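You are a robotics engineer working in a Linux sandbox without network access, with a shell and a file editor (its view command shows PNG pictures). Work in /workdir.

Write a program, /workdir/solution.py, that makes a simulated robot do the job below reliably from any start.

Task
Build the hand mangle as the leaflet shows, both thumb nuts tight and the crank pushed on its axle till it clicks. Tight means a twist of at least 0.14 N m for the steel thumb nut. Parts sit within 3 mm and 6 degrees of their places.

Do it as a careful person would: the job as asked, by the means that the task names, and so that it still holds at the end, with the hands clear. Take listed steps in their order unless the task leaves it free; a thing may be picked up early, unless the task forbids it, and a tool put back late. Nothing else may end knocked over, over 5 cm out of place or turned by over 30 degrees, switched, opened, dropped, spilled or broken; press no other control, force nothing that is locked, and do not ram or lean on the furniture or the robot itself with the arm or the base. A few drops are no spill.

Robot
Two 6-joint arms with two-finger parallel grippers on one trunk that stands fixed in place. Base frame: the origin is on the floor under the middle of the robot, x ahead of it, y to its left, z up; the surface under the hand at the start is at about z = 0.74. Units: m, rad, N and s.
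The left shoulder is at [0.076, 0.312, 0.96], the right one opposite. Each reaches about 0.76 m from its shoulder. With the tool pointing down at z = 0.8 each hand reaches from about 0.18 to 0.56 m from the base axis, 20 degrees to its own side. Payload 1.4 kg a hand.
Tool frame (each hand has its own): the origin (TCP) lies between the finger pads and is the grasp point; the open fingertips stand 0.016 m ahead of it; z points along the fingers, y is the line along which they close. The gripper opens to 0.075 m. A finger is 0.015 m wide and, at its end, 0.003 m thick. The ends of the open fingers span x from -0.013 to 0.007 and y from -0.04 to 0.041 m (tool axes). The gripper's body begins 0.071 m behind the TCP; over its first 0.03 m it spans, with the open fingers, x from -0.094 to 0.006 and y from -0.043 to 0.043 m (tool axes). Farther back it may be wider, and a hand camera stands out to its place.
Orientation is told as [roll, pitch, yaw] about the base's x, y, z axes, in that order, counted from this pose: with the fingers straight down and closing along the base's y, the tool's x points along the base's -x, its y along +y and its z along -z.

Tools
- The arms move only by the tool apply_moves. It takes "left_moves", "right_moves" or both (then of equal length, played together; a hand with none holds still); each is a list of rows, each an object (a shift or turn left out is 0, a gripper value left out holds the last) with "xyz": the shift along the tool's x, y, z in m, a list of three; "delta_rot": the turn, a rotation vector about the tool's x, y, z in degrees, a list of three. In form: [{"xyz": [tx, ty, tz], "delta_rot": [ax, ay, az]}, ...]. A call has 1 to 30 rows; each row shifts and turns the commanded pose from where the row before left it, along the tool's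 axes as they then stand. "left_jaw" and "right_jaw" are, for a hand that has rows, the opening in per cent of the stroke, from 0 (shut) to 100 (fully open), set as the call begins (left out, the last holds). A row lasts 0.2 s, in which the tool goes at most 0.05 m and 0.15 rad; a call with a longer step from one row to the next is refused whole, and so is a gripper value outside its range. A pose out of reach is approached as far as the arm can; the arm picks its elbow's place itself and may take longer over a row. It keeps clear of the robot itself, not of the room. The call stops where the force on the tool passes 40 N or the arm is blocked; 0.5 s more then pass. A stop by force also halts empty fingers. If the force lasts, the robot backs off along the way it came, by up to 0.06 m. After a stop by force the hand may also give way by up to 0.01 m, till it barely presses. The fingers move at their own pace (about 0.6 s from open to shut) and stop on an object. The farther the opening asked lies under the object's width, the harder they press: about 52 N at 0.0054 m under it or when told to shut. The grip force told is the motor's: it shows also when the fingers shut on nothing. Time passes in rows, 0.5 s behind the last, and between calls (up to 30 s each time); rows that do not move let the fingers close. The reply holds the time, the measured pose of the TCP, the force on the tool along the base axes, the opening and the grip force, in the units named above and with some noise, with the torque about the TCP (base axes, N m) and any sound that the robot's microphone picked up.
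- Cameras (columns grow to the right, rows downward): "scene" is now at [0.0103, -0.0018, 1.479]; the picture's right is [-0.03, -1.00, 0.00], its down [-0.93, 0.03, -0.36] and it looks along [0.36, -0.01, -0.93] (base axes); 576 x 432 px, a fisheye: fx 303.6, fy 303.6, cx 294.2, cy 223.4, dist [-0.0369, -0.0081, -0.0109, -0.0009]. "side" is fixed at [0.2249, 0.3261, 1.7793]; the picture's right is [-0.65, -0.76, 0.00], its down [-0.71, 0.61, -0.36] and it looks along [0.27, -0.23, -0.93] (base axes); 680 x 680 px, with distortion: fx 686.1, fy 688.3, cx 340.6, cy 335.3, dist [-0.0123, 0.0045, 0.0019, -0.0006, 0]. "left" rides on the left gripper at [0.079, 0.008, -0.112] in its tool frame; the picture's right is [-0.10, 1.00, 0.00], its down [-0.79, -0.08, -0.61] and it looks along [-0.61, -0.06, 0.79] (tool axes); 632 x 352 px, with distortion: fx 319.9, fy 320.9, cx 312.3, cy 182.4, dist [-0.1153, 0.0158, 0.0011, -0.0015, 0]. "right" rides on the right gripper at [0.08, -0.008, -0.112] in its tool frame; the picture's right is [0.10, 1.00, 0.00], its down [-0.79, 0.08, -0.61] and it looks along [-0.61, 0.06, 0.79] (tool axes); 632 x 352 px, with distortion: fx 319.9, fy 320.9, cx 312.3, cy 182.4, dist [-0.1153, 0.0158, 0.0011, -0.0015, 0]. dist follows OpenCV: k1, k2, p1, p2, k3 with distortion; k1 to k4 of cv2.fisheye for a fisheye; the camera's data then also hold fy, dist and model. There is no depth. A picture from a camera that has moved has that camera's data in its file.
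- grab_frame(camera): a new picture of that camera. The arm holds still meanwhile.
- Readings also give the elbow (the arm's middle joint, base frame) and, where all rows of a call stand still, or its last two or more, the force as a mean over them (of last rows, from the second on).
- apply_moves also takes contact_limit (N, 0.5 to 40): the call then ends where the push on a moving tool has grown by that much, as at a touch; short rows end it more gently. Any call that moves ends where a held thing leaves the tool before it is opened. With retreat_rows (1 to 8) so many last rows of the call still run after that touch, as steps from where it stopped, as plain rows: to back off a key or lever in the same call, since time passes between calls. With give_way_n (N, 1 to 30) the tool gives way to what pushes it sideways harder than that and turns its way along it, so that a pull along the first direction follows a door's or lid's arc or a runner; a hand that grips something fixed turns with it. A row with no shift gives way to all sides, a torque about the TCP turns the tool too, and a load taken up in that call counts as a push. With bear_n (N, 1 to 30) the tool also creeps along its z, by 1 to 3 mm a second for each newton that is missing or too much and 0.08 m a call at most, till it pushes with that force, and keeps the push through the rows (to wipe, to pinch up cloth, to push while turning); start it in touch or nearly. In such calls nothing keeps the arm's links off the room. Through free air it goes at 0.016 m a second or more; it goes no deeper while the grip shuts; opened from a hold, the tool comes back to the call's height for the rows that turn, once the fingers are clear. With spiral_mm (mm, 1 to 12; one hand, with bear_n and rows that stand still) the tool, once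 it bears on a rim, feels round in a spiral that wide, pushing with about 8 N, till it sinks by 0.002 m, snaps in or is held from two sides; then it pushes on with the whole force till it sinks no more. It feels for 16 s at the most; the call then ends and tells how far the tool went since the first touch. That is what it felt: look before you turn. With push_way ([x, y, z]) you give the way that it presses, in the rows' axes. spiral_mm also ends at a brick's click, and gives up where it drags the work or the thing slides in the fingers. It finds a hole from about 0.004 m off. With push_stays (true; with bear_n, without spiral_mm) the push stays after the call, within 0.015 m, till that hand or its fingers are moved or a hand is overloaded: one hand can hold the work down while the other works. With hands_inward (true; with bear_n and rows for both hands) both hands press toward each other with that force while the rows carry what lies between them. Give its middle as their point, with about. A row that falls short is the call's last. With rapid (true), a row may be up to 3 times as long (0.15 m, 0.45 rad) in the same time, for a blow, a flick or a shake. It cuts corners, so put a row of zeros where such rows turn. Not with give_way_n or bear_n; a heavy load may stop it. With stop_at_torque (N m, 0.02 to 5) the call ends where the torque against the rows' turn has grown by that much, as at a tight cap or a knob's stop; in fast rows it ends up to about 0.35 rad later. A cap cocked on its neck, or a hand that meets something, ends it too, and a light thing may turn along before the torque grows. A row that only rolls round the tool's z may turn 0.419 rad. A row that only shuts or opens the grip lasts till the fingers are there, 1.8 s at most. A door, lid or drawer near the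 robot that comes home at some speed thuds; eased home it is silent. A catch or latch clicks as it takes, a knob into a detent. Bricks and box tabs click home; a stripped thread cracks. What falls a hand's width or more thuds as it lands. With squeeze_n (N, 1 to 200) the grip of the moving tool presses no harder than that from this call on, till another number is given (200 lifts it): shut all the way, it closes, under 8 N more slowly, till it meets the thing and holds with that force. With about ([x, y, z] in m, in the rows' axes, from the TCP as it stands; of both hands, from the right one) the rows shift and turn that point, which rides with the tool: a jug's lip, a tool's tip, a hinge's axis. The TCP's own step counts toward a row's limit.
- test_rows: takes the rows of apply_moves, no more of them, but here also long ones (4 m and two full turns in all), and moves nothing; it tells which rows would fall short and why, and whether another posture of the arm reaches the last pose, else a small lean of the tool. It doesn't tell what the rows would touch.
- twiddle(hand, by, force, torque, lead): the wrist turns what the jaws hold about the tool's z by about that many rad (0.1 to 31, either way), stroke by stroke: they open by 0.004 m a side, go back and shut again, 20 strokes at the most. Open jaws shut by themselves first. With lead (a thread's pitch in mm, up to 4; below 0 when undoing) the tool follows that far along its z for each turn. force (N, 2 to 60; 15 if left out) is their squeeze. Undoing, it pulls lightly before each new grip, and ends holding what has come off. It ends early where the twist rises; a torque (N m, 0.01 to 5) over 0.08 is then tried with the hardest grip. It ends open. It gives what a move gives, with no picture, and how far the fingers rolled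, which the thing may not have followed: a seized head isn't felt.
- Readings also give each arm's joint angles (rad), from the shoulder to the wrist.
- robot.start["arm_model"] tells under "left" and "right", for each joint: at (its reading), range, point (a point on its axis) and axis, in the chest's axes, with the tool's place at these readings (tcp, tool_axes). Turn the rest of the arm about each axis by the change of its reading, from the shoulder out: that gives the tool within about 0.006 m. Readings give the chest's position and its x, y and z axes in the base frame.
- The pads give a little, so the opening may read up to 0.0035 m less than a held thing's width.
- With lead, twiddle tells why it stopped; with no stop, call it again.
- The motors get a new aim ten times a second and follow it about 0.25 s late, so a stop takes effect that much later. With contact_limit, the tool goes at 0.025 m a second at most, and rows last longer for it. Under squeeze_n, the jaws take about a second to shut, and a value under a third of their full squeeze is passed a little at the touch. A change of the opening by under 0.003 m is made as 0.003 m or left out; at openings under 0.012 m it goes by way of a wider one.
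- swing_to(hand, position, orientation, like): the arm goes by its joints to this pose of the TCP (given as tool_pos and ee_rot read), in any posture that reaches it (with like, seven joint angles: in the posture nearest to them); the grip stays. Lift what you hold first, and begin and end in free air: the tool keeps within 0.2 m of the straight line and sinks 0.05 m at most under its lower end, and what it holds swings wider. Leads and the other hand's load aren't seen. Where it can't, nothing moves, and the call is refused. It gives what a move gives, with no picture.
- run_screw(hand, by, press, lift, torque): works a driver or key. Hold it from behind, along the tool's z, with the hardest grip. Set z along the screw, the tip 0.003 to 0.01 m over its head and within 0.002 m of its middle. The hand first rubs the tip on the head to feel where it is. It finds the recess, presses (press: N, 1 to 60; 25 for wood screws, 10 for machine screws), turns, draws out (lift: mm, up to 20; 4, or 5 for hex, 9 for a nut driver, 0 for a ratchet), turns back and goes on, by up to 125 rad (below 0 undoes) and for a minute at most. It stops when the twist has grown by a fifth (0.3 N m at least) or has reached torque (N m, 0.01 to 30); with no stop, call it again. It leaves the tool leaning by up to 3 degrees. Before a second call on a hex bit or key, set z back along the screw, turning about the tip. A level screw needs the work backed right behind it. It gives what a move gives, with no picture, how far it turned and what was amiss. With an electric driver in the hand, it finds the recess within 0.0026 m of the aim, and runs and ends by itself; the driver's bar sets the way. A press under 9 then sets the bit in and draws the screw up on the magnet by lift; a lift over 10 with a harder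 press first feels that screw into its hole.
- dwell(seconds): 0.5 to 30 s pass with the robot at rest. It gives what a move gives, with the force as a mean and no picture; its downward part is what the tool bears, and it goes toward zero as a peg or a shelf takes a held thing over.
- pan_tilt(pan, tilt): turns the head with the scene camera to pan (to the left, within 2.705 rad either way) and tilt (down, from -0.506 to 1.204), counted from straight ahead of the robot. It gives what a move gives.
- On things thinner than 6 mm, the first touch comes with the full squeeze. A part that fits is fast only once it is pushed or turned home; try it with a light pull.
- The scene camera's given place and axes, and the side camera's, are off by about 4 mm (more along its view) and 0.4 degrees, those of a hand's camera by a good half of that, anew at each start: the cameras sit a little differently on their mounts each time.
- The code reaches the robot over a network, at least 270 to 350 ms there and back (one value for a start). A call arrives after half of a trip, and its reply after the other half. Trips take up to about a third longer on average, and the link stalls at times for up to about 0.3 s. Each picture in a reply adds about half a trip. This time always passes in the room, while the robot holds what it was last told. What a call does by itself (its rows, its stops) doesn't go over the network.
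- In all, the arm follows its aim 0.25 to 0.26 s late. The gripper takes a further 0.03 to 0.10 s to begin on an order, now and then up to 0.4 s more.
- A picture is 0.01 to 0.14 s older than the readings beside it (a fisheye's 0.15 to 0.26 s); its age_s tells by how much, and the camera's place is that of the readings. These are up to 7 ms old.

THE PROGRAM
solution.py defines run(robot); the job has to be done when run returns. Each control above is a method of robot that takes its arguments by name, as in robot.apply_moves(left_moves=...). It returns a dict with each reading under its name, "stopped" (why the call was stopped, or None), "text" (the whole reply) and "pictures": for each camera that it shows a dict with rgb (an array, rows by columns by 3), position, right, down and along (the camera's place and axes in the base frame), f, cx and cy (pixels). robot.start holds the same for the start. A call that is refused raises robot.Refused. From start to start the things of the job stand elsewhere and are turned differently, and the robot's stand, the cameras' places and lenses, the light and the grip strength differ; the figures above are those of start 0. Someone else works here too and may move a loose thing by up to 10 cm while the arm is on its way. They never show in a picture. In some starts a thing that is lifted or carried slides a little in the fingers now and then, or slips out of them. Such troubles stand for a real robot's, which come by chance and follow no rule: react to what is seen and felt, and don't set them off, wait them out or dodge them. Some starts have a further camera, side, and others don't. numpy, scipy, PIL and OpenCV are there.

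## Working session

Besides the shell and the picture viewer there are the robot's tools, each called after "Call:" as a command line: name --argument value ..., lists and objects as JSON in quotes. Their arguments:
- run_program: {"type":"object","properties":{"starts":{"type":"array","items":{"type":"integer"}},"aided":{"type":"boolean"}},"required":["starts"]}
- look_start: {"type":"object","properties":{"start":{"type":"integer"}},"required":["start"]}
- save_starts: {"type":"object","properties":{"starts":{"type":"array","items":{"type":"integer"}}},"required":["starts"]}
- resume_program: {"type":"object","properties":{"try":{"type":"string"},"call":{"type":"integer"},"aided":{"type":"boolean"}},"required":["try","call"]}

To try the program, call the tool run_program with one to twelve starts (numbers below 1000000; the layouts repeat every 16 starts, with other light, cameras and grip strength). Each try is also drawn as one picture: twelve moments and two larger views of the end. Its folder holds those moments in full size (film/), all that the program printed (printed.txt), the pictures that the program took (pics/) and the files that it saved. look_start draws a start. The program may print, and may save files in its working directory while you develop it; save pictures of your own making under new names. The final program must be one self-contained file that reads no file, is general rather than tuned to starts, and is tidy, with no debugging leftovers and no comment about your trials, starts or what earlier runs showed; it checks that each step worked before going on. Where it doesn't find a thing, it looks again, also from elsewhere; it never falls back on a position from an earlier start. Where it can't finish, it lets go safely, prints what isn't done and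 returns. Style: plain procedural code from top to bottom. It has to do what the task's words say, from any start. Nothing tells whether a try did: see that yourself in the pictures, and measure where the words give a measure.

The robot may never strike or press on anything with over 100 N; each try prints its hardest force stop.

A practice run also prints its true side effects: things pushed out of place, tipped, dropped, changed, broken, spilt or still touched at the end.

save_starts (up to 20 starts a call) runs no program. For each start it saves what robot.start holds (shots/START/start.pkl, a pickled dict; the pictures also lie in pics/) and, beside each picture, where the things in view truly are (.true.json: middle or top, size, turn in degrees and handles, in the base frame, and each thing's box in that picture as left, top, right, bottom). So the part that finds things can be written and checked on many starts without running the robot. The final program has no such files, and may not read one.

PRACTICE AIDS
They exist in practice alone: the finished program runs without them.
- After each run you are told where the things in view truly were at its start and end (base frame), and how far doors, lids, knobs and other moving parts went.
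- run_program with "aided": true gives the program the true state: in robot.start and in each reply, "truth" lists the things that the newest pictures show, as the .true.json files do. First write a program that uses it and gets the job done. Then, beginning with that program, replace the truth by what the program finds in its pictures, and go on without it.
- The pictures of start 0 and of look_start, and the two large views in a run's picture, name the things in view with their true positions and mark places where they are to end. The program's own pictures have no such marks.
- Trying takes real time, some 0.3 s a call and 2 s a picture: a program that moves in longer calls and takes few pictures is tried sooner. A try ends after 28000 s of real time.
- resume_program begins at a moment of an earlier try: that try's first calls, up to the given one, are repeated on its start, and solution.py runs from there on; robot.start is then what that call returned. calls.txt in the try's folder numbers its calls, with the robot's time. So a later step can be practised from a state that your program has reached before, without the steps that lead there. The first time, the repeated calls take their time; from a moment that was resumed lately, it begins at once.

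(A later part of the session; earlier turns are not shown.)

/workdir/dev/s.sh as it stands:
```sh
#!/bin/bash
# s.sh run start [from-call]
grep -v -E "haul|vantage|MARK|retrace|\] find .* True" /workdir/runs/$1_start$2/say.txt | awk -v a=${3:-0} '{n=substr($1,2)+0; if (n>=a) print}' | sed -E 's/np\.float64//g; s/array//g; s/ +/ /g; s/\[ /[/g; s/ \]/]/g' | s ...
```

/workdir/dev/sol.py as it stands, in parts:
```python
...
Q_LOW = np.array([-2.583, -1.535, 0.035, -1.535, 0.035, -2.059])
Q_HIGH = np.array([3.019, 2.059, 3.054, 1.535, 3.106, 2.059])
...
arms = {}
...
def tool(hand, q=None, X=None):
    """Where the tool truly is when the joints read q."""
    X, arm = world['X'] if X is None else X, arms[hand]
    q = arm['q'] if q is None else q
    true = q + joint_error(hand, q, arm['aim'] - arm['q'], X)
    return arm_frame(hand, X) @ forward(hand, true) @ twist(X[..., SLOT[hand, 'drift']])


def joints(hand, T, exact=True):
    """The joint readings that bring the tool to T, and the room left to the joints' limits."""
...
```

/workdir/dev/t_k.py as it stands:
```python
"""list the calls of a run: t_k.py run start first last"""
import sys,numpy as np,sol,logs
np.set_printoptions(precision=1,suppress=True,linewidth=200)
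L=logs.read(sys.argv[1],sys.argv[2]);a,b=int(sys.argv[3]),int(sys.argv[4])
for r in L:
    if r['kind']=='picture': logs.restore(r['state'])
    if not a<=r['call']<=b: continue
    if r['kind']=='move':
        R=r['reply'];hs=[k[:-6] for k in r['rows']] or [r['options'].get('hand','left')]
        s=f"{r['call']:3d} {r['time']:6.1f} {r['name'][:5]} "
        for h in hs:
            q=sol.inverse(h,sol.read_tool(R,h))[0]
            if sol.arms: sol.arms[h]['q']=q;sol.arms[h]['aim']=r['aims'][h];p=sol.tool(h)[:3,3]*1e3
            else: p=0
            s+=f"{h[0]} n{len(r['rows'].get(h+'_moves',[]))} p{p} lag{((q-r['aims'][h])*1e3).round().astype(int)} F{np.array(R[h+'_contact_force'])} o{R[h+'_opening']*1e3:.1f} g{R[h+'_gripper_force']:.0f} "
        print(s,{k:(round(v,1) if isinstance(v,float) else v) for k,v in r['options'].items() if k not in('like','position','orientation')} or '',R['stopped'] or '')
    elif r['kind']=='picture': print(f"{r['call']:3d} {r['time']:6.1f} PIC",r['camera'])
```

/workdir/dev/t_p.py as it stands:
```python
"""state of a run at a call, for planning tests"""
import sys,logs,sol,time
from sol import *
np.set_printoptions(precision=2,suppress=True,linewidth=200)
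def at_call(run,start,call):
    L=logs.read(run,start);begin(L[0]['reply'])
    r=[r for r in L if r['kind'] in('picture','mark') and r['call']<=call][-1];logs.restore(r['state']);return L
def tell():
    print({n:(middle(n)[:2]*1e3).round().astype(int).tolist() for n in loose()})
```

View /workdir/v/a.png

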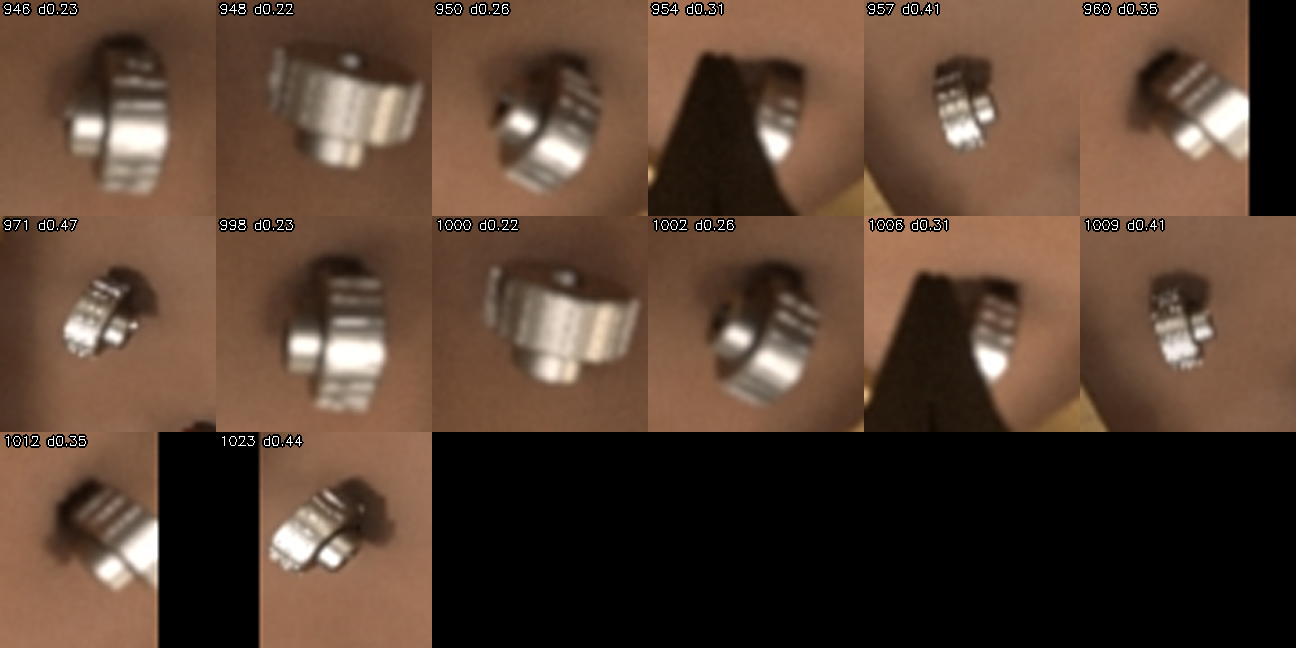

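```bash
cd /workdir && cat src/d_spotting.py
```

```text
# ---------------------------------------------------------------- spotting things by colour and outline

# Red over green, blue over green and brightness, as logarithms against the board's brown: mean and spread.
COLOURS = dict(
    brown=((0, 0, -.1), (.07, .09, .4)), wood=((-.05, -.14, .5), (.09, .1, .3)), red=((.78, 0, 0), (.2, .16, .6)),
    brass=((.15, -.75, 0), (.16, .27, .6)), black=((-.19, .16, -.9), (.09, .09, .4)),
    steel=((-.24, .18, .4), (.09, .09, .6)), grey=((-.25, .2, .2), (.09, .09, .4)),
    cream=((-.23, .08, .85), (.08, .09, .25)),
    blue=((-.65, .6, 0), (.2, .2, .6)), green=((-.72, -.08, -.3), (.2, .15, .6)))
ON_FLAT = np.array([1, 1, .05, .05, .05, 1])
BEARINGS = unit(np.random.default_rng(0).normal(size=(6000, 3)))
BEARINGS = BEARINGS[peaks(np.zeros(len(BEARINGS)), BEARINGS, .17, 400)]
templates = {}


def evenly(weights, count):
    total = np.cumsum(weights)
    return np.searchsorted(total, (np.arange(count) + .5) / count * total[-1])


def template(kind):
    """For each bearing: points on the shape's visible edges, on its main colour and just around it, with directions."""
    if kind not in templates:
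        body, rng, rows = SHAPES[kind], np.random.default_rng(0), []
        colour, E = body['pieces'][0]['colour'], body['edges']
        faces = np.concatenate([c['faces'] for c in body['pieces'] if c['colour'] == colour])
        normals = np.cross(faces[:, 1] - faces[:, 0], faces[:, 2] - faces[:, 0])
        chosen = evenly(np.linalg.norm(normals, axis=1), 400)
        surface, normals = np.einsum('ni,nij->nj', rng.dirichlet([1, 1, 1], 400), faces[chosen]), unit(normals[chosen])
        normals *= np.sign(outside(body['pieces'], surface + 1e-4 * normals))[:, None]
        cloud = rng.choice(SKIN[kind], 300) + rng.normal(size=(300, 3)) * 4 * MM
        for eye in body['mid'] + .25 * BEARINGS:
            posed = [(body, shift(-eye))]
            i = facing_edges(body, eye)
            i = i[~hidden(E[i, :3] - eye, posed)]
            i = i[evenly(edge_weight(E[i], eye) * E[i, 14] * np.linalg.norm(np.cross(E[i, 3:6], unit(E[i, :3] - eye)), axis=1), 56)]
            j = evenly(~hidden(surface - eye, posed) * np.abs(normals @ unit(eye - body['mid'])) + 1e-9, 16)
            rows.append(np.vstack([E[i, :3], surface[j], cloud[evenly(~hidden(3 * (cloud - eye), posed), 16)],
                                   E[i, 3:6], unit(E[i, 6:9] + E[i, 9:12]), normals[j]]))
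        H = ConvexHull(body['V'])
        sides = np.diff(H.points[H.simplices], axis=1)
        area = np.linalg.norm(np.cross(sides[:, 0], sides[:, 1]), axis=1)
        templates[kind] = dict(points=np.array(rows, np.float32), colour=colour, feet=H.equations[evenly(area, 200), :3],
                               skin=skin(body['pieces'], max(3, body['radius'] / MM / 8)))
    return templates[kind]


def tint(pic, colour):
    """How likely each pixel is to have that colour rather than the board's or the table's."""
    if 'shades' not in pic:
        r, g, b = np.log(cv2.GaussianBlur(np.float32(pic['rgb']), (0, 0), .8) + 10).transpose(2, 0, 1)
        shades = np.dstack([r - g, b - g, (r + g + b) / 3])
        C = move(inv(camera(pic)), grid(np.arange(-240, 95, 10), np.arange(-375, 355, 10), [0]) * MM)
        C = C[in_picture(pic, C)]
        C = C[~hidden(C, bodies(pic).values())]
        if len(C) > 20:
            world['brown'] = np.median(sample(shades, project(pic, C)), axis=0)
        pic['shades'] = np.float16(shades - world['brown'])
    shades, likely = np.float32(pic['shades']), {}
    for name in {colour, 'brown', 'wood'}:
        mean, sigma = np.float32(COLOURS[name])
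        likely[name] = np.exp(np.square(shades - mean) @ (-.5 / sigma ** 2))
    return likely[colour] / (sum(likely.values()) + .02)


def ground_spots(pic):
    """Every other pixel, where its ray meets the work's level, how far off, and whether a part could lie there."""
    if 'spots' not in pic:
        rows, columns = pic['rgb'].shape[:2]
        uv, view = grid(np.arange(0, rows, 2), np.arange(0, columns, 2))[:, ::-1], camera(pic)
        C = np.c_[(uv - [pic['cx'], pic['cy']]) / pic['f'], np.ones(len(uv))]
        for _ in range(6):
            C[:, :2] += (uv - project(pic, C)) / pic['f']
        depth = (view[2, 3] - .01) / np.maximum(-C @ view[2, :3], 1e-3)
        spots = move(view, C * depth[:, None])
        possible = (np.abs(move(inv(table()), spots)[:, :2] + [.025, 0]) < [.285, .56]).all(1) & (depth < .5)
        possible &= ~hidden(C * depth[:, None], [(dict(pieces=[LEAFLET]), inv(view) @ table())])
        on_board = ground_gaps(move(view, C * (depth * view[2, 3] / (view[2, 3] - .01))[:, None])) < .005
        masks = [cv2.resize(np.uint8(mask.reshape(-1, columns // 2)), (columns, rows)) for mask in (possible, on_board)]
        pic['spots'] = np.int16(uv), np.float32(spots), np.float32(depth), *masks
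    return pic['spots']


def unclaimed(pic, colour, but, lying=True):
    """Two maps of a colour's tint where no known shape accounts for it; the second also leaves out the table's."""
    claimed = np.zeros(pic['rgb'].shape[:2], np.uint8)
    alike = dict(steel=('grey', 'cream', 'black'), grey=('steel', 'cream', 'black'), brass=('wood',)).get(colour, ()) + (colour,)
    for name, (body, M) in bodies(pic).items():
        for c in body['pieces'] if name != but and name not in lost() else ():
            C = move(M, np.vstack([c['V'], c['faces'].mean(1)]))
            if (c['colour'] in alike or name not in ('board', *KINDS)) and C[:, 2].min() > 0:
                cv2.fillConvexPoly(claimed, cv2.convexHull(project(pic, C).clip(-4000, 4000).astype(np.int32)), 1)
    possible, on_board = ground_spots(pic)[3:]
    tinted = tint(pic, colour) * (possible if lying else 1) * (127 - 102 * cv2.dilate(claimed, np.ones((5, 5))))
    return np.pad(np.uint8([tinted, tinted * (on_board if colour == 'wood' else 1)]), ((0, 0), (1, 1), (1, 1)))


def posed_template(pic, kind, M):
    """For poses M in the camera's frame: the template's points, its edges' directions and the points' weights."""
    M = M.astype(np.float32)
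    rows = template(kind)['points'][((inv(M)[:, :3, 3] - SHAPES[kind]['mid']) @ BEARINGS.T).argmax(1)]
    rows = rows @ M[:, :3, :3].transpose(0, 2, 1)
    return rows[:, :88] + M[:, None, :3, 3], rows[:, 88:144], lit(rows[:, 144:] @ pic['up'])


def likeness(pic, kind, M, colours, width):
    """For poses M in the camera's frame: how well edges are found, and the colour within and around the shape."""
    C, along, weights = posed_template(pic, kind, M)
    normal = (along * C[:, :56, 2:] - C[:, :56] * along[..., 2:])[..., 1::-1] * np.float32([1, -1])
    uv = project(pic, C)
    return (support(widened(pic, width), direction_bins(normal), uv[:, :56], weights[:, :56] if template(kind)['colour'] in GLOSSY else None),
            support(colours, 0, uv[:, 56:72], weights[:, 56:]), support(colours, 1, uv[:, 72:]))


def ground_gaps(P):
    """The height of points over table, board or base."""
    x, y = P[..., 0] / MM, P[..., 1] / MM
    on_board = (x > BOARD_X[0]) & (x < BOARD_X[1]) & (y > BOARD_Y[0]) & (y < BOARD_Y[1])
    return P[..., 2] - np.where((x > -75) & (x < 44) & (np.abs(y) < 129), BASE_TOP, np.where(on_board, 0, TABLE_Z)) * MM


def settled(kind, T, eye, points):
    """The poses T moved along the line of sight until they rest on the ground."""
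    sight = move(T, SHAPES[kind]['mid']) - eye
    for _ in range(2):
        T = shift(sight * (ground_gaps(move(T, points)).min(1) / np.maximum(-sight[:, 2], .02)).clip(-.5, .5)[:, None]) @ T
    return T


def wobble(kind, T):
    """How far a pose is from resting on points all round its middle (m)."""
    P = move(T, template(kind)['skin'])
    gaps, aside = ground_gaps(P), (P - P.mean(0)) @ turns(EZ, 12)[:, :3, 0].T
    return (np.abs(gaps)[:, None] + .5 * np.maximum(-aside, 0)).min(0).max()


def usual_foot(kind):
    return EX if kind == 'crank' else -EZ


def usualness(kind, T, flat):
    return flat * np.where(T[..., 2, :3] @ usual_foot(kind) < -.99, .12, .05)


def scattered(pic, kind, colours, count, rng):
    """Resting poses drawn where the picture has the shape's colour, and which of them lie flat."""
    body = SHAPES[kind]
    uv, spots, depth = ground_spots(pic)[:3]
    blobs = np.stack([cv2.blur((.4 * colours[0] + .6 * colours[1]) / 127, (size, size)) for size in (9, 15, 25, 41)])
    weight = blobs[np.digitize(min(body['radius'], .02) * pic['f'] / depth, (12, 20, 32)), uv[:, 1] + 1, uv[:, 0] + 1]
    if weight.max() < .25:
        return None, None
    spots = spots[evenly((weight * (weight > .2)) ** 3 * np.minimum(depth, .5) ** 2, count)]
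    flat = rng.random(count) < (.35 if body['radius'] < .03 else .9)
    feet = np.where(flat[:, None], rng.choice(template(kind)['feet'], count), unit(rng.normal(size=(count, 3))))
    feet[flat & (rng.random(count) < .5)] = usual_foot(kind)
    axis = unit(np.cross(feet, -EZ) + 1e-9 * EX)
    R = turn(EZ, rng.uniform(0, 2 * np.pi, count)) @ spin(axis * np.arccos(-feet[:, 2:].clip(-1, 1)))
    anchor = rng.choice(SKIN[kind], count) if body['radius'] > .03 else body['mid']
    return shift(spots) @ R @ shift(-anchor), flat


def scene_of(pic, name, lying=True):
    """A picture made ready for the search for one thing."""
    return dict(pic=pic, kind=KINDS[name], view=camera_on(pic, carrier_of(pic, name), world['X']),
                colours=unclaimed(pic, template(KINDS[name])['colour'], name, lying),
                others={key: item for key, item in bodies(pic).items() if key not in (name, *lost())})


def bred(scene, T, freedom, rng, resting):
    """Breeds poses, each free along the axes it is given in, toward those that look like the picture."""
    pic, kind, view = scene['pic'], scene['kind'], scene['view']
    body, points = SHAPES[kind], template(kind)['skin']
    points = points[ConvexHull(points).vertices][:60] if resting else None
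    for width in (11, 9, 7, 5, 5, 3):
        T = settled(kind, T, view[:3, 3], points) if resting else T
        edges, within, around = np.hstack([likeness(pic, kind, batch, scene['colours'], width)
                                           for batch in np.array_split(inv(view) @ T, len(T) // 500 + 1)])
        score = edges + .4 * within - .3 * around + .4 * usualness(kind, T, freedom[:, 3] == 0)
        mids, size = move(T, body['mid']), body['radius']
        best = peaks(score, np.c_[mids / size, T[:, :3, 2], np.abs(T[:, :3, 0]), freedom[:, 3]], width / 40, 24)
        if width > 3:
            best = np.repeat(best, 50)
            step = width / 3 * np.linalg.norm(mids[best] - view[:3, 3], axis=1)[:, None] / pic['f']
            x = rng.normal(size=(len(best), 6)) * step * np.r_[1, 1, 1, np.ones(3) * 1.5 / size] * freedom[best]
            x[::50] = 0
            T, freedom = shift(mids[best]) @ twist(x) @ shift(-mids[best]) @ T[best], freedom[best]
    return T[best[:8]], freedom[best[:8]]


def fit_one(scenes, T, sigma):
    """Fits one thing to pictures from the guess T. Returns pose, match and amount."""
    body, guess = SHAPES[scenes[0]['kind']], T
    prior = np.linalg.inv(own_doubt(scenes[0]['kind'], T, sigma))
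    for k, reach in enumerate((4, 3, 2, 1.5)):
        poses = [inv(scene['view']) @ T for scene in scenes]
        if k % 2 == 0:
            seen = [visible_edges(scene['pic'], {**scene['others'], 'it': (body, M)}, ['it']) for scene, M in zip(scenes, poses)]
        if not any(seen):
            return T, 0, 0
        terms = [edge_terms(scene['pic'], body, M, edges['it'], reach) for scene, M, edges in zip(scenes, poses, seen) if edges]
        terms, x, off = [np.concatenate(column) for column in zip(*terms)], np.zeros(6), untwist(inv(guess) @ T)
        for _ in range(3):
            H, b, match = edge_evidence(terms, x, reach)
            x = np.linalg.solve(H + prior, b - prior @ off)
        T = T @ twist(x)
    return T, match, terms[3].sum()


def judged(scenes, T, sigma):
    """Fits a thing from the guess T. Returns the pose, a rating (about 1 if it is there) and that rating's weight."""
    T, match, amount = fit_one(scenes, T, sigma)
    tints, shown = [], []
    for scene in scenes:
        pic, colours = scene['pic'], scene['colours']
        C, along, weights = (part[0] for part in posed_template(pic, scene['kind'], (inv(scene['view']) @ T)[None]))
        uv, clear = project(pic, C), in_picture(pic, C) & ~hidden(C * .97, scene['others'].values())
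        tints.append(.4 * support(colours, 0, uv[56:72], weights[56:] * clear[56:72] + 1e-3) -
                     .3 * support(colours, 1, uv[72:], clear[72:] + 1e-3))
        shown.append(clear[:56].mean() + 1e-3)
    return T, match + np.average(tints, weights=shown), max(shown) ** 2 * min(np.sqrt(amount / 60), 1.5)


def spot(scene):
    """The likeliest resting places of a thing in a picture: (rating, pose, spread, bonus for a likely pose)."""
    kind, rng = scene['kind'], np.random.default_rng(0)
    T, flat = scattered(scene['pic'], kind, scene['colours'], 14000, rng)
    if T is None:
        return []
    found = []
    for T, freedom in zip(*bred(scene, T, np.where(flat[:, None], [1, 1, 0, 0, 0, 1], 1.), rng, True)):
        flat = freedom[3] == 0
        sigma = spread(2, 2 / SHAPES[kind]['radius']) * (ON_FLAT if flat else 1)
        T, rating, weight = judged([scene], T, sigma)
        T = settled(kind, T[None], scene['view'][:3, 3], template(kind)['skin'])[0]
        bonus = usualness(kind, T, flat) - np.clip(30 * (wobble(kind, T) - .0015), 0, .15)
        found.append(((rating + bonus - .7) * weight, T, sigma, bonus))
    return found


def discover(name, pictures):
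    """Takes a thing to lie where the pictures speak for it most, if anywhere. Returns the weight of their word."""
    kind, options = KINDS[name], []
    things.pop(name, None)
    scenes = [scene_of(pic, name) for pic in pictures]
    for pic, scene in zip(pictures, scenes):
        if name not in pic:
            pic[name] = spot(scene)
            shrink(pic)
        options += [option for option in pic[name] if option[0] > -.05]
    others = [(ROOM, table())] + [(shape_of(other), own_pose(other)) for other, thing in things.items() if not thing['hand']]
    options = [option for option in options if clearance(option[1], balls(SKIN[kind], 0), others, .001) > -.004 and
               move(inv(table()) @ option[1], SHAPES[kind]['mid'])[0] > TABLE_X * MM]
    if not options:
        return 0
    places = np.array([np.r_[move(T, SHAPES[kind]['mid']) * 50, T[:3, 2], np.abs(T[:3, 0])] for rating, T, sigma, bonus in options])
    votes = []
    for i in peaks(np.array([option[0] for option in options]), places, .12, 10):
        rating, T, sigma, bonus = options[i]
        fits = [judged([scene], T, sigma / 2) for scene in scenes]
        misses = sum(missed == kind and np.linalg.norm(place - move(T, SHAPES[kind]['mid'])) < .02 for missed, place in world['misses'])
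        votes.append((sum((rating + bonus - .7) * weight for fit, rating, weight in fits) - .3 * misses, T, sigma))
    vote, T, sigma = max(votes, key=lambda option: option[0])
    if vote > .05:
        put(name, T, sigma)
    return vote


def retrace(pictures, name, sigma, least_weight=.15, least_rating=.55):
    """Searches round a thing's believed pose for a better one, if enough of it is in view.
    Returns its rating and that rating's weight."""
    thing, T, rng = things[name], own_pose(name), np.random.default_rng(0)
    scenes = [scene_of(pic, name, False) for pic in pictures]
    rating, weight = judged(scenes, T, spread(.3, 3))[1:]
    if weight < least_weight:
        return rating, weight
    trials = about(move(T, shape_of(name)['mid']), twist(rng.normal(size=(5000, 6)) * sigma)) @ T
    freedom = np.tile(sigma / np.repeat([sigma[:3].max(), sigma[3:].max()], 3), (len(trials), 1))
    fits = [judged(scenes, guess, sigma / 3) for scene in scenes for guess in bred(scene, trials, freedom, rng, False)[0][:4]]
    fit = max(fits, key=lambda fit: fit[1] - (fit[2] < .6 * weight))
    if fit[1] > max(rating + .08, least_rating) and fit[2] > .6 * weight:
        T, rating, weight = fit
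        put(name, T, sigma / 5, thing['hand'], thing['seat'])
    return rating, weight


def confirm(pictures, name, sigma):
    """How well pictures show a thing, and on how many edges; if not well, after a search round its pose."""
    before = things[name]
    if any(match < .6 and amount > 5 for match, amount in (pic['matches'].get(name, (0, 0)) for pic in pictures)):
        retrace(pictures, name, sigma)
    if things[name] is not before:
        for pic in pictures:
            digest(pic)
    return agreement({k: pic['matches'].get(name, (0, 0)) for k, pic in enumerate(pictures)}, range(len(pictures)), 0)


def choose(pictures, name, alternatives):
    """Takes a thing to be turned by that one of the alternatives which the pictures show best."""
    scenes, thing = [scene_of(pic, name, False) for pic in pictures], things[name]
    fits = [judged(scenes, T, spread(1.5, 40)) for T in own_pose(name) @ alternatives]
    put(name, max(fits, key=lambda fit: (fit[1] - .4) * fit[2])[0], spread(1, 20), thing['hand'], thing['seat'])


def loose():
    return [name for name, thing in things.items() if not thing['hand'] and thing['seat'] is None and name != 'base']


def shrink(pic):
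    """Drops a picture's maps that are quickly made again."""
    for key in [key for key in pic if key[0] == 'wide']:
        del pic[key]


def look(robot, hand):
    """Takes a picture with a hand and learns from it. A loose thing that is not where it was is sought, or forgotten."""
    pic = digest(take_picture(robot, hand))
    if pic['sound']:
        album[:] = album[-13:] + [pic]
        for name in loose():
            match, amount = pic['matches'].get(name, (1, 0))
            if match < .45 and amount > 12:
                rating, weight = retrace([pic], name, spread(4, 4 / shape_of(name)['radius']) * ON_FLAT, .35, .72)
                if rating < .65 and weight > .5:
                    album[:], T = [pic], own_pose(name)
                    if discover(name, album) < .2:
                        put(name, T, spread(2, 2 / shape_of(name)['radius']) * ON_FLAT)
                        if rating < .45:
                            del things[name]
    shrink(pic)
    return pic
```

```bash
cd /workdir && c() { sed -E 's/np\.float64//g; s/array//g; s/ +/ /g' | cut -c1-${1:-150}; }; from() { grep -m1 "$2" runs/017_start$1/say.txt | sed -E 's/\[([0-9]+).*/\1/'; }; dev/s.sh 017 17 $(from 17 "PLAN 8") | grep -v "pick True\|poke\|push" | sed -E 's/ tilt 0//;s/ drop .* lean/ lean/' | c 150 | head -48
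```

```text
[416 995s] RELEASE upper_bearing_1 True 1.1 true [-1.1 96.3 114.] yaw 84.0 tilt 3 e [0.1 1.2 0.2]
[416 995s] PLAN 8 upper_bearing_2 right score 0.99 w 26 lean 0 0
[427 1021s] room -1.0 true [0.6 -15.1 98.] yaw -6.0 tilt 90 e [0. 4.5 0.6]
[430 1029s] come_to failed upper_bearing_2 False
[430 1029s] pick False o 40.0
[431 1031s] SHORT right hand out of reach, approached as far as the arm can: row 2 (row 2: the arm would meet the robot's body; short by 0.007 m and 0
[431 1031s] Stopped in find held back
[435 1036s] SHORT right hand out of reach, approached as far as the arm can: row 1 (row 1: the arm would meet the robot's body; short by 0.012 m and 0
[435 1036s] freed
[437 1039s] SHORT right hand out of reach, approached as far as the arm can: row 1 (row 1: the arm would meet the robot's body; short by 0.007 m and 0
[437 1039s] Stopped in find held back
[441 1044s] SHORT right hand out of reach, approached as far as the arm can: row 1 (row 1: the arm would meet the robot's body; short by 0.012 m and 0
[441 1044s] freed
[443 1046s] SHORT right hand out of reach, approached as far as the arm can: row 1 (row 1: the arm would meet the robot's body; short by 0.009 m and 0
[443 1046s] Stopped in find held back
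[447 1051s] SHORT right hand out of reach, approached as far as the arm can: row 1 (row 1: the arm would meet the robot's body; short by 0.011 m and 0
[447 1051s] freed
[462 1093s] does not sit upper_roller 3.2 [0.6 -8.7 98.3] true [0.1 -10.1 98.] yaw -6.0 tilt 90 e [0.6 1.4 0.3]
[462 1093s] checked below 8 7
[462 1093s] PLAN 6 upper_roller right score 1.29 w 34 lean 10 10
[490 1165s] lined [-0.2 0. 28.2] 0.6 [0.73, 0.78] true [-0.7 -12.2 127.] yaw -7.0 tilt 90 e [0.2 0.5 -0.3]
[492 1170s] sink 0.4 [-0.4 -0.3 0.4] 0.6
[497 1175s] RELEASE upper_roller True 1.1 true [-0.6 -13.2 98.] yaw -6.0 tilt 90 e [0. 0.8 0.2]
[502 1193s] SHORT right hand out of reach, approached as far as the arm can: row 10 (row 10: the arm would meet the robot's body; short by 0.004 m and
[502 1193s] Stopped in find held back
[506 1200s] freed
[510 1206s] SHORT right hand out of reach, approached as far as the arm can: row 5 (row 5: the arm would meet the robot's body; short by 0.003 m and 0
[510 1206s] Stopped in find held back
[514 1212s] SHORT right hand out of reach, approached as far as the arm can: row 1 (row 1: the arm would meet the robot's body; short by 0.011 m and 0
[514 1212s] freed
[519 1220s] SHORT right hand out of reach, approached as far as the arm can: row 6 (row 6: the arm would meet the robot's body; short by 0.007 m and 0
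[519 1220s] Stopped in find held back
[523 1225s] SHORT right hand out of reach, approached as far as the arm can: row 1 (row 1: the arm would meet the robot's body; short by 0.009 m and 0
[523 1225s] freed
[527 1235s] checked below 8 8
[534 1256s] SHORT right hand out of reach, approached as far as the arm can: row 6 (row 6: the arm would meet the robot's body; short by 0.003 m and 0
[534 1256s] Stopped in find held back
[538 1262s] SHORT right hand out of reach, approached as far as the arm can: row 1 (row 1: the arm would meet the robot's body; short by 0.01 m and 0.
[538 1262s] freed
[640 1612s] find upper_bearing_2 False False None
[786 2069s] DRAG True 9.81014971362719 [580.9 -32.4 751.2 -0. 0. -15.4] [579.1 -30.3 751.]
```

```bash
cd /workdir && c() { sed -E 's/np\.float64//g; s/array//g; s/ +/ /g' | cut -c1-${1:-150}; }; from() { grep -m1 "$2" runs/017_start$1/say.txt | sed -E 's/\[([0-9]+).*/\1/'; }; dev/s.sh 017 21 $(from 21 "PLAN 9") | grep -v "pick True\|poke\|push" | sed -E 's/ tilt 0//;s/ drop .* lean/ lean/' | c 150 | head -30
```

```text
[579 1494s] RELEASE upper_bearing_1 True 0.9 true [0.1 -96.6 114.] yaw 84.0 tilt 2 e [-1. -0.8 0.1]
[579 1494s] PLAN 9 buffer_2 left score 0.85 w 20 lean 40 40
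[594 1542s] lined [-0.6 0.2 14.4] 0.7 [0.39, 0.81] true [-1.3 98.3 141.] yaw -110.0 tilt 4 e [0.2 -0.9 0.4]
[599 1554s] sink 3.1 [0.9 -0.6 2.4] 1.1
[606 1565s] sink -0.2 [0.4 0.5 -0.7] 0.7
[613 1573s] RELEASE buffer_2 True 0.4 true [0.8 97.5 128.] yaw -107.0 tilt 10 e [-0.6 -0.6 -0.7]
[613 1573s] PLAN 10 buffer_1 right score 1.14 w 20 lean 0 0
[633 1628s] lined [0.1 0.3 17.9] 0.3 [0.44, 0.96] true [0.1 -96.6 144.] yaw -22.0 tilt 1 e [-0.8 -0.9 0.9]
[639 1642s] sink 2.4 [0.8 -1.1 1.7] 1.4
[646 1649s] RELEASE buffer_1 True 0.4 true [-0.9 -96.7 129.] yaw -21.0 tilt 3 e [0.8 -0.4 -1.6]
[646 1649s] PLAN 11 bar left score 1.22 w 54 lean 40 40
[654 1676s] STOPPED apply_moves stopped in row 6 (left hand): the held thing left the tool
[654 1676s] Stopped in pick stopped in row 6 (left hand): the held thing left the tool
[655 1677s] freed
[723 1912s] PLAN 11 bar right score -6.22 w 54 lean 110 110
[723 1912s] STAGE bar [203.5 109.6 -4.] up [-0. -0. 1.] None
[723 1912s] PLAN 11 bar right score -6.22 w 54 lean 110 110
[723 1912s] STAGE bar [203.5 109.6 -4.] up [-0. -0. 1.] None
[723 1912s] PLAN 11 bar right score -6.22 w 54 lean 110 110
[723 1912s] STAGE bar [203.5 109.6 -4.] up [-0. -0. 1.] None
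[731 1938s] checked below 11 11
[731 1938s] PLAN 11 bar right score -6.22 w 54 lean 110 110
[731 1938s] STAGE bar [203.6 109.6 -4.] up [-0. -0. 1.] None
[731 1938s] PLAN 11 bar right score -6.22 w 54 lean 110 110
[731 1938s] STAGE bar [203.6 109.6 -4.] up [-0. -0. 1.] None
[731 1938s] PLAN 11 bar right score -6.22 w 54 lean 110 110
[731 1938s] STAGE bar [203.6 109.6 -4.] up [-0. -0. 1.] None
[739 1962s] checked below 11 11
[739 1962s] PLAN 11 bar right score -6.22 w 54 lean 110 110
[739 1962s] STAGE bar [203.4 109.7 -4.] up [0. -0. 1.] None
```

```bash
cd /workdir && c() { sed -E 's/np\.float64//g; s/array//g; s/ +/ /g' | cut -c1-${1:-150}; }; from() { grep -m1 "$2" runs/017_start$1/say.txt | sed -E 's/\[([0-9]+).*/\1/'; }; dev/s.sh 017 24 $(from 24 "PLAN 1 ") | grep -v "pick True\|poke\|push\|SHORT" | sed -E 's/ tilt 0//;s/ drop .* lean/ lean/' | c 140 | awk 'NR<34 || /PLAN [789]/{p=/PLAN [789]/||p; print; next} p' | head -84
```

```text
[271 699s] RELEASE pan True 1.4 true [0. -0.1 31.] yaw -97.0 e [-0.7 0.2 -0.2]
[271 699s] PLAN 1 frame_1 left score 1.27 w 16 lean 10 10
[305 792s] lined [-5.4 1.3 138.6] 5.5 [0.76, 0.81] true [-4.3 98. 207.] yaw -96.0 tilt 1 e [-0.2 0.3 0.6]
[307 797s] sink 137.6 [-5.8 0.3 136.6] 5.8
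[328 844s] lined [-5.2 2.2 138.6] 5.7 [0.77, 0.83] true [-3.3 98.1 207.] yaw -96.0 tilt 1 e [-1.1 0.9 0.6]
[330 849s] sink 137.8 [-5.4 2.4 136.8] 6.0
[351 896s] lined [-5.1 2.3 138.6] 5.6 [0.76, 0.84] true [-3.3 98.1 207.] yaw -96.0 tilt 1 e [-1. 0.9 0.6]
[353 902s] sink 138.4 [-5.4 2.6 137.4] 6.1
[374 949s] lined [-5.1 1.7 138.6] 5.4 [0.74, 0.85] true [-3.3 98.1 207.] yaw -96.0 tilt 1 e [-0.8 0.6 0.6]
[376 954s] sink 138.2 [-5.5 1.6 137.3] 5.8
[397 1002s] lined [-4.8 1. 138.3] 5.0 [0.83, 0.83] true [-3.2 97.1 207.] yaw -97.0 tilt 1 e [-0.8 0.8 0.3]
[399 1008s] sink 137.8 [-5.1 0.6 136.8] 5.1
[415 1043s] Stopped in line_up out of reach
[417 1047s] putting frame_1 [-104. 54. 0.] [0. 0. 1.]
[426 1068s] laid [-110.1 56.9 47.] true [-109.4 55.8 47.] yaw 173.0 e [-0.7 1.1 0.]
[426 1068s] freed
[426 1068s] PLAN 1 frame_2 left score 1.18 w 16 lean 40 40
[459 1155s] lined [-4.1 0.5 139.8] 4.1 [0.84, 0.8] true [-2.2 97.2 209.] yaw -96.0 tilt 1 e [-1.1 0.3 -0.2]
[464 1168s] sink -0.1 [0.1 0.7 -0.1] 0.8
[469 1174s] RELEASE frame_2 True 0.9 true [0.9 96.5 69.] yaw -96.0 e [-1.5 0.2 -0.2]
[469 1174s] PLAN 2 frame_1 right score 1.28 w 16 lean 20 20
[488 1226s] lined [-0. -0. 144.1] 0.0 [0.85, 0.84] true [0.2 -97.6 213.] yaw 84.0 e [-0.2 0.4 0.1]
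[497 1247s] sink 0.5 [-1.2 -0.9 -0.4] 1.6
[502 1252s] RELEASE frame_1 True 0.8 true [0.2 -97.6 69.] yaw 84.0 e [0.2 -0.2 -0.1]
[502 1252s] PLAN 3 lower_bearing_2 right score 1.05 w 26 lean 50 50
[521 1306s] lined [-1. -0.1 77.4] 1.0 [0.62, 0.36] true [-1.2 97.3 131.] yaw -93.0 tilt 5 e [0.1 -0.5 -0.2]
[530 1326s] sink 58.3 [-0.2 0.2 56.4] 0.3
[539 1343s] sink 0.6 [0.7 -0.6 0.6] 1.0
[544 1349s] RELEASE lower_bearing_2 True 0.9 true [-1.1 96.3 53.] yaw -93.0 e [0.8 0.2 0.4]
[544 1349s] PLAN 4 lower_bearing_1 right score 1.10 w 26 lean 1 0
[568 1412s] lined [-0.2 -0.7 78.4] 0.7 [0.8, 0.77] true [-0.7 -98.7 131.] yaw 84.0 e [1.2 0.3 0.8]
[572 1422s] sink 0.1 [0.3 0.3 0.1] 0.5
[577 1429s] RELEASE lower_bearing_1 True 1.1 true [0.2 -97.6 53.] yaw 84.0 e [0.5 -0.7 0.5]
[699 1717s] PLAN 7 upper_bearing_1 left score 0.94 w 26 lean 0 0
[712 1751s] room 1.0 true [0.1 -10.1 98.] yaw -6.0 tilt 90 e [0.5 -2.4 0.6]
[744 1831s] lined [-4.4 1.3 16.6] 4.6 [0.78, 0.62] true [-2.3 98.2 130.] yaw -96.0 tilt 6 e [-0.6 0.1 0.7]
[747 1839s] slid in 15.8 [-4.1 0.3 15.8] 4.2
[749 1843s] sink 9.0 [-3.5 -0.2 15.] 3.6
[770 1890s] lined [-5.2 0.3 16.9] 5.2 [0.79, 0.6] true [-4.2 97. 130.] yaw -96.0 tilt 6 e [0.2 0.6 1.]
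[773 1898s] slid in 15.7 [-4.1 0.1 15.7] 4.3
[775 1902s] sink 9.2 [-3.5 -1.8 15.2] 4.2
[796 1950s] lined [-4.8 2.7 16.2] 5.7 [0.73, 0.7] true [-5.4 98.9 130.] yaw -96.0 tilt 1 e [0.2 0.9 0.4]
[798 1955s] sink 8.6 [-5.3 2.5 14.6] 5.9
[819 2002s] lined [-3.9 0.8 16.7] 4.0 [0.77, 0.58] true [-3.2 97.1 130.] yaw -96.0 tilt 6 e [0.1 1.1 0.9]
[822 2011s] slid in 15.8 [-4.5 0.5 15.8] 4.6
[824 2015s] sink 9.3 [-3.6 -1.5 15.3] 4.2
[845 2063s] lined [-3.8 0.6 16.9] 3.9 [0.76, 0.61] true [-2.2 97.2 130.] yaw -96.0 tilt 6 e [-0.9 0.5 1.]
[848 2071s] slid in 15.9 [-3.8 -0.1 15.9] 3.9
[850 2075s] sink 9.3 [-2.7 -1.5 15.4] 3.3
[871 2122s] lined [-0.5 0.9 16.2] 1.1 [0.69, 0.59] true [-0.2 97.4 129.] yaw -96.0 e [-1.3 0.7 1.5]
[872 2127s] sink -5.6 [-1.4 -0.3 1.4] 1.5
[877 2132s] RELEASE upper_bearing_1 True 1.4 true [-0.2 97.4 114.] yaw -96.0 tilt 3 e [-1.2 -0.2 0.7]
[877 2132s] PLAN 8 upper_bearing_2 left score 0.85 w 26 lean 20 20
[890 2165s] room -1.0 true [0.7 -16.1 98.] yaw -6.0 tilt 90 e [-0.9 5.1 0.8]
[900 2198s] Stopped in try_step off course
[902 2202s] putting upper_bearing_2 [-72. 182. 0.] [0. 0. 1.]
[911 2219s] laid [-70.7 184. 13.9] true [-69.6 183.6 14.] yaw -95.0 e [-1.2 0.3 -0.1]
[911 2219s] freed
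[911 2219s] PLAN 8 upper_bearing_2 left score 0.45 w 26 lean 50 50
[921 2245s] room -1.0 true [1. -10. 98.] yaw -6.0 tilt 90 e [-0.7 1.1 0.5]
[944 2299s] lined [0.3 0.1 21.9] 0.4 [0.82, 0.77] true [2.2 -97.4 136.] yaw -96.0 tilt 7 e [-0. 0.8 0.]
[947 2307s] slid in 8.1 [-0.7 1.3 8.1] 1.5
[948 2309s] sink -1.6 [0.3 0.3 5.4] 0.4
[953 2314s] RELEASE upper_bearing_2 True 0.5 true [1.1 -96.5 114.] yaw -96.0 e [-0.8 -0.1 0.2]
[953 2314s] PLAN 9 buffer_1 left score 1.09 w 20 lean 1 0
[973 2368s] lined [0.6 -0.8 18.4] 1.0 [0.63, 0.84] true [0.9 96.5 145.] yaw -164.0 tilt 1 e [-1.1 0.6 0.4]
[978 2380s] sink 0.3 [-1.2 0.8 0.3] 1.5
[992 2412s] does not sit buffer_1 4.1 [-1.8 98.2 130.3] true [-1.2 97.3 130.] yaw -164.0 tilt 1 e [-0.7 0.9 0.3]
[992 2412s] RELEASE buffer_1 False False true [-1.2 97.3 130.] yaw -164.0 tilt 1 e [-0.7 0.9 0.3]
[992 2412s] PLAN 9 buffer_1 left score 1.05 w 20 lean 3 0
[1013 2467s] lined [0.2 -0.7 16.4] 0.8 [0.47, 0.66] true [0.9 96.5 143.] yaw -164.0 tilt 6 e [-1.4 0.8 0.4]
[1015 2473s] sink 12.2 [4. 0.7 11.9] 4.1
[1021 2480s] lined [-0.3 0.6 0.] [-0. 0.4 15.3] 0.4 [0.44, 0.55] true [0.7 98.5 143.] yaw -163.0 tilt 12 e [-1.4 0.1 -0.7]
[1023 2486s] sink 13.8 [-0.6 1.2 13.4] 1.4
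[1030 2497s] lined [-1.5 0. 0.] [-0.8 -0.3 15.5] 0.9 [0.47, 0.57] true [-0.2 97.4 142.] yaw -163.0 tilt 12 e [-1.4 0.3 0.5]
[1032 2504s] sink 14.9 [-0.5 -0.8 14.6] 0.9
[1039 2514s] lined [1.2 0.9 0.] [1.2 1.3 14.7] 1.8 [0.51, 0.58] true [1.7 98.6 141.] yaw -163.0 tilt 12 e [-1.2 0.7 0.7]
[1041 2521s] sink 14.3 [1.9 1.6 13.9] 2.5
[1047 2528s] lined [-0.9 1.5 0.] [-0.8 1.5 14.6] 1.8 [0.51, 0.53] true [-0.4 99.4 141.] yaw -163.0 tilt 13 e [-1.1 0.2 0.6]
[1049 2534s] sink 9.8 [3.5 -1. 9.4] 3.7
[1066 2569s] lined [1.5 -0.9 0.] [1.5 -2. 15.8] 2.5 [0.83, 0.44] true [2. 95.6 143.] yaw -163.0 tilt 3 e [-1.4 0.3 -0.2]
[1068 2575s] sink 13.1 [5.8 -2.6 12.8] 6.4
[1085 2607s] lined [-0.6 -1.8 0.] [-1.1 -1.9 13.8] 2.2 [0.65, 0.35] true [0. 95.4 141.] yaw -161.0 tilt 11 e [-1.9 0.8 -0.2]
[1087 2614s] sink 8.0 [4. -0.4 7.6] 4.3
```

```bash
cd /workdir && c() { sed -E 's/np\.float64//g; s/array//g; s/ +/ /g' | cut -c1-${1:-150}; }; from() { grep -m1 "$2" runs/017_start$1/say.txt | sed -E 's/\[([0-9]+).*/\1/'; }; dev/s.sh 017 30 $(from 30 "PLAN 9 ") | grep -v "pick True\|poke\|push\|SHORT" | sed -E 's/ tilt 0//;s/ drop .* lean/ lean/' | c 130 | sed -n 2,22p; echo; dev/s.sh 017 30 $(from 30 "PLAN 5 ") | grep -v "pick True\|poke\|push\|SHORT" | sed -E 's/ tilt 0//;s/ drop .* lean/ lean/' | c 130 | sed -n 2,12p; echo;  dev/s.sh 017 18 $(from 18 "PLAN 2 ") | grep -v "pick True\|poke\|push\|SHORT" | sed -E 's/ tilt 0//;s/ drop .* lean/ lean/' | c 130 | sed -n 2,12p; cd dev; python3 t_k.py 17 24 298 305 | cut -c1-120; python3 - <<'EOF'
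from t_p import *
L=at_call(17,24,305);print(arms['left']['q'],arms['left']['aim'],Q_LOW,Q_HIGH,joints('left',tool('left'),False))
EOF
```

```text
[729 1730s] PLAN 9 buffer_1 left score 1.20 w 20 lean 0 0
[749 1786s] lined [0.3 0.1 15.3] 0.3 [0.55, 0.84] true [0.8 97.5 142.] yaw -128.0 e [-0.9 0.9 0.3]
[753 1796s] sink 5.6 [0.5 -0.2 5.1] 0.6
[775 1844s] lined [-0.9 0. 0.] [-2.4 0.6 16.] 2.4 [0.62, 0.68] true [-2.3 98.2 143.] yaw -119.0 tilt 4 e [-0.5 0.7 0.]
[777 1849s] sink 12.6 [-3.1 0.1 12.3] 3.2
[784 1860s] lined [-0.6 -0.6 0.] [-0.1 -0.3 16.] 0.3 [0.77, 0.79] true [-0.2 97.4 142.] yaw -119.0 tilt 1 e [-0.3 0.6 1.]
[786 1865s] sink 16.3 [-0.2 -0.5 15.9] 0.5
[796 1880s] lined [0. 1.5 0.] [0.2 1.3 18.1] 1.3 [0.8, 0.76] true [0.7 98.5 144.] yaw -119.0 tilt 1 e [-1.1 1.1 1.1]
[798 1885s] sink 16.8 [-0.3 1.1 16.4] 1.2
[805 1895s] lined [-0.9 -1.2 0.] [-0.4 -1.1 16.3] 1.2 [0.78, 0.81] true [-0.1 96.4 143.] yaw -119.0 tilt 2 e [-0.9 0.8 0.3]
[807 1900s] sink 16.5 [-0.8 -1. 16.1] 1.3
[818 1918s] lined [1.8 -0.3 0.] [1.6 -0.8 17.] 1.8 [0.8, 0.66] true [1.9 96.6 143.] yaw -119.0 tilt 1 e [-0.9 0.9 1.]
[820 1924s] sink 16.7 [1.6 -1. 16.3] 2.0
[832 1946s] lined [-1.2 0.9 0.] [-0.6 1.2 16.7] 1.4 [0.77, 0.91] true [-0.3 98.4 143.] yaw -119.0 tilt 3 e [-1. 1. 0.7]
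[834 1951s] sink 16.4 [-0.9 1.5 16.] 1.8
[841 1961s] lined [-1.5 -0.9 0.] [-1.4 -0.2 16.7] 1.4 [0.74, 0.89] true [-1.2 97.3 143.] yaw -119.0 tilt 3 e [-0.9 0.5 0.7]
[843 1966s] sink 16.9 [-1.7 0. 16.5] 1.7
[846 1969s] Stopped in try_step does not go in
[848 1972s] putting buffer_1 [-112.2 100.8 0.1] [0. -0. 1.]
[853 1988s] Stopped in lay_down does not come down
[855 1991s] putting buffer_1 [-112.2 100.8 0.1] [0. -0. 1.]

[345 884s] PLAN 5 lower_roller left score 1.28 w 34 lean 10 14
[366 940s] lined [-0.1 -0.2 62.2] 0.4 [0.84, 0.62] true [0.2 -2.1 126.] yaw 174.0 tilt 90 e [-0.5 2.2 0.7]
[377 964s] sink 8.1 [-0.5 0.3 6.2] 1.0
[388 984s] sink 7.5 [-0.1 -0.1 5.6] 0.8
[399 1004s] sink 8.9 [-2.2 -0. 7.] 3.3
[412 1032s] lined [0. 0.9 0.] [0.5 0.9 64.4] 1.1 [0.86, 0.66] true [0.1 -1.1 129.] yaw 174.0 tilt 90 e [0.3 2.2 -0.2]
[422 1054s] sink 18.4 [-2.4 -2.4 16.5] 3.6
[433 1073s] sink 17.6 [-2. -4.9 15.6] 5.5
[444 1092s] sink 17.8 [-2.7 -4. 15.9] 5.0
[455 1113s] does not sit lower_roller 16.0 [0.2 -0.9 72.2] true [0.2 -2.1 72.] yaw 174.0 tilt 94 e [-0.1 1.1 0.2]
[455 1113s] RELEASE lower_roller False False true [0.2 -2.1 72.] yaw 174.0 tilt 94 e [-0.1 1.1 0.2]

[357 923s] PLAN 2 frame_2 left score 1.21 w 16 lean 30 30
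[389 1009s] lined [-3.8 2.5 137.8] 4.6 [0.83, 0.73] true [-2.1 -94.8 206.] yaw 83.0 tilt 1 e [-1.1 -0.3 0.8]
[391 1015s] sink 138.4 [-4.2 2.8 137.4] 5.1
[412 1062s] lined [-2.2 1.5 138.7] 2.7 [0.85, 0.74] true [-1. -95.7 207.] yaw 84.0 tilt 1 e [-0.9 -0. 0.7]
[414 1067s] sink 138.7 [-3.6 1.4 137.7] 3.9
[435 1113s] lined [-1.8 3.6 138.] 4.1 [0.86, 0.7] true [-1.2 -93.7 207.] yaw 84.0 tilt 1 e [-0.5 -0.2 0.]
[437 1118s] sink 138.5 [-1.9 4.8 137.6] 5.2
[458 1166s] lined [-3.1 2.8 138.] 4.2 [0.86, 0.69] true [-2.1 -94.8 206.] yaw 84.0 tilt 1 e [-0.8 0.3 1.]
[460 1171s] sink 138.7 [-4.4 2.2 137.7] 5.0
[481 1216s] lined [-1.7 3.5 138.4] 3.9 [0.87, 0.77] true [-1.2 -93.7 207.] yaw 84.0 tilt 1 e [-0.5 0.1 0.4]
[483 1221s] sink 139.1 [-3.1 2.8 138.1] 4.3
298  779.4 apply l n13 p[-21.1  98.2 238.7] lag[ -5  12  27   8 -26 -19] F[ 3.  -1.   2.4] o15.6 g55   
299  779.4 PIC left
300  779.4 PIC right
301  784.3 apply l n13 p[-20.2  97.2 238.9] lag[ -3  16  22  10 -24 -14] F[ 2.8 -0.7  2. ] o15.6 g54   
302  787.9 apply l n13 p[-20.1  98.3 238.5] lag[ -3  10  41  -4 -24 -17] F[ 2.9 -0.7  2. ] o15.6 g55   
303  791.5 apply l n13 p[-21.3  98.1 238.8] lag[ -4   9  32   3 -28 -17] F[ 2.8 -0.8  2.6] o15.6 g55   
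304  791.5 PIC left
305  791.5 PIC right
[0.43 0.54 1.07 1.34 1.58 0.34] [0.43 0.53 1.04 1.34 1.61 0.36] [-2.58 -1.53  0.04 -1.53  0.04 -2.06] [3.02 2.06 3.05 1.53 3.11 2.06] (array([0.43, 0.54, 1.07, 1.34, 1.58, 0.34]), np.float64(0.1770371522293845))
```

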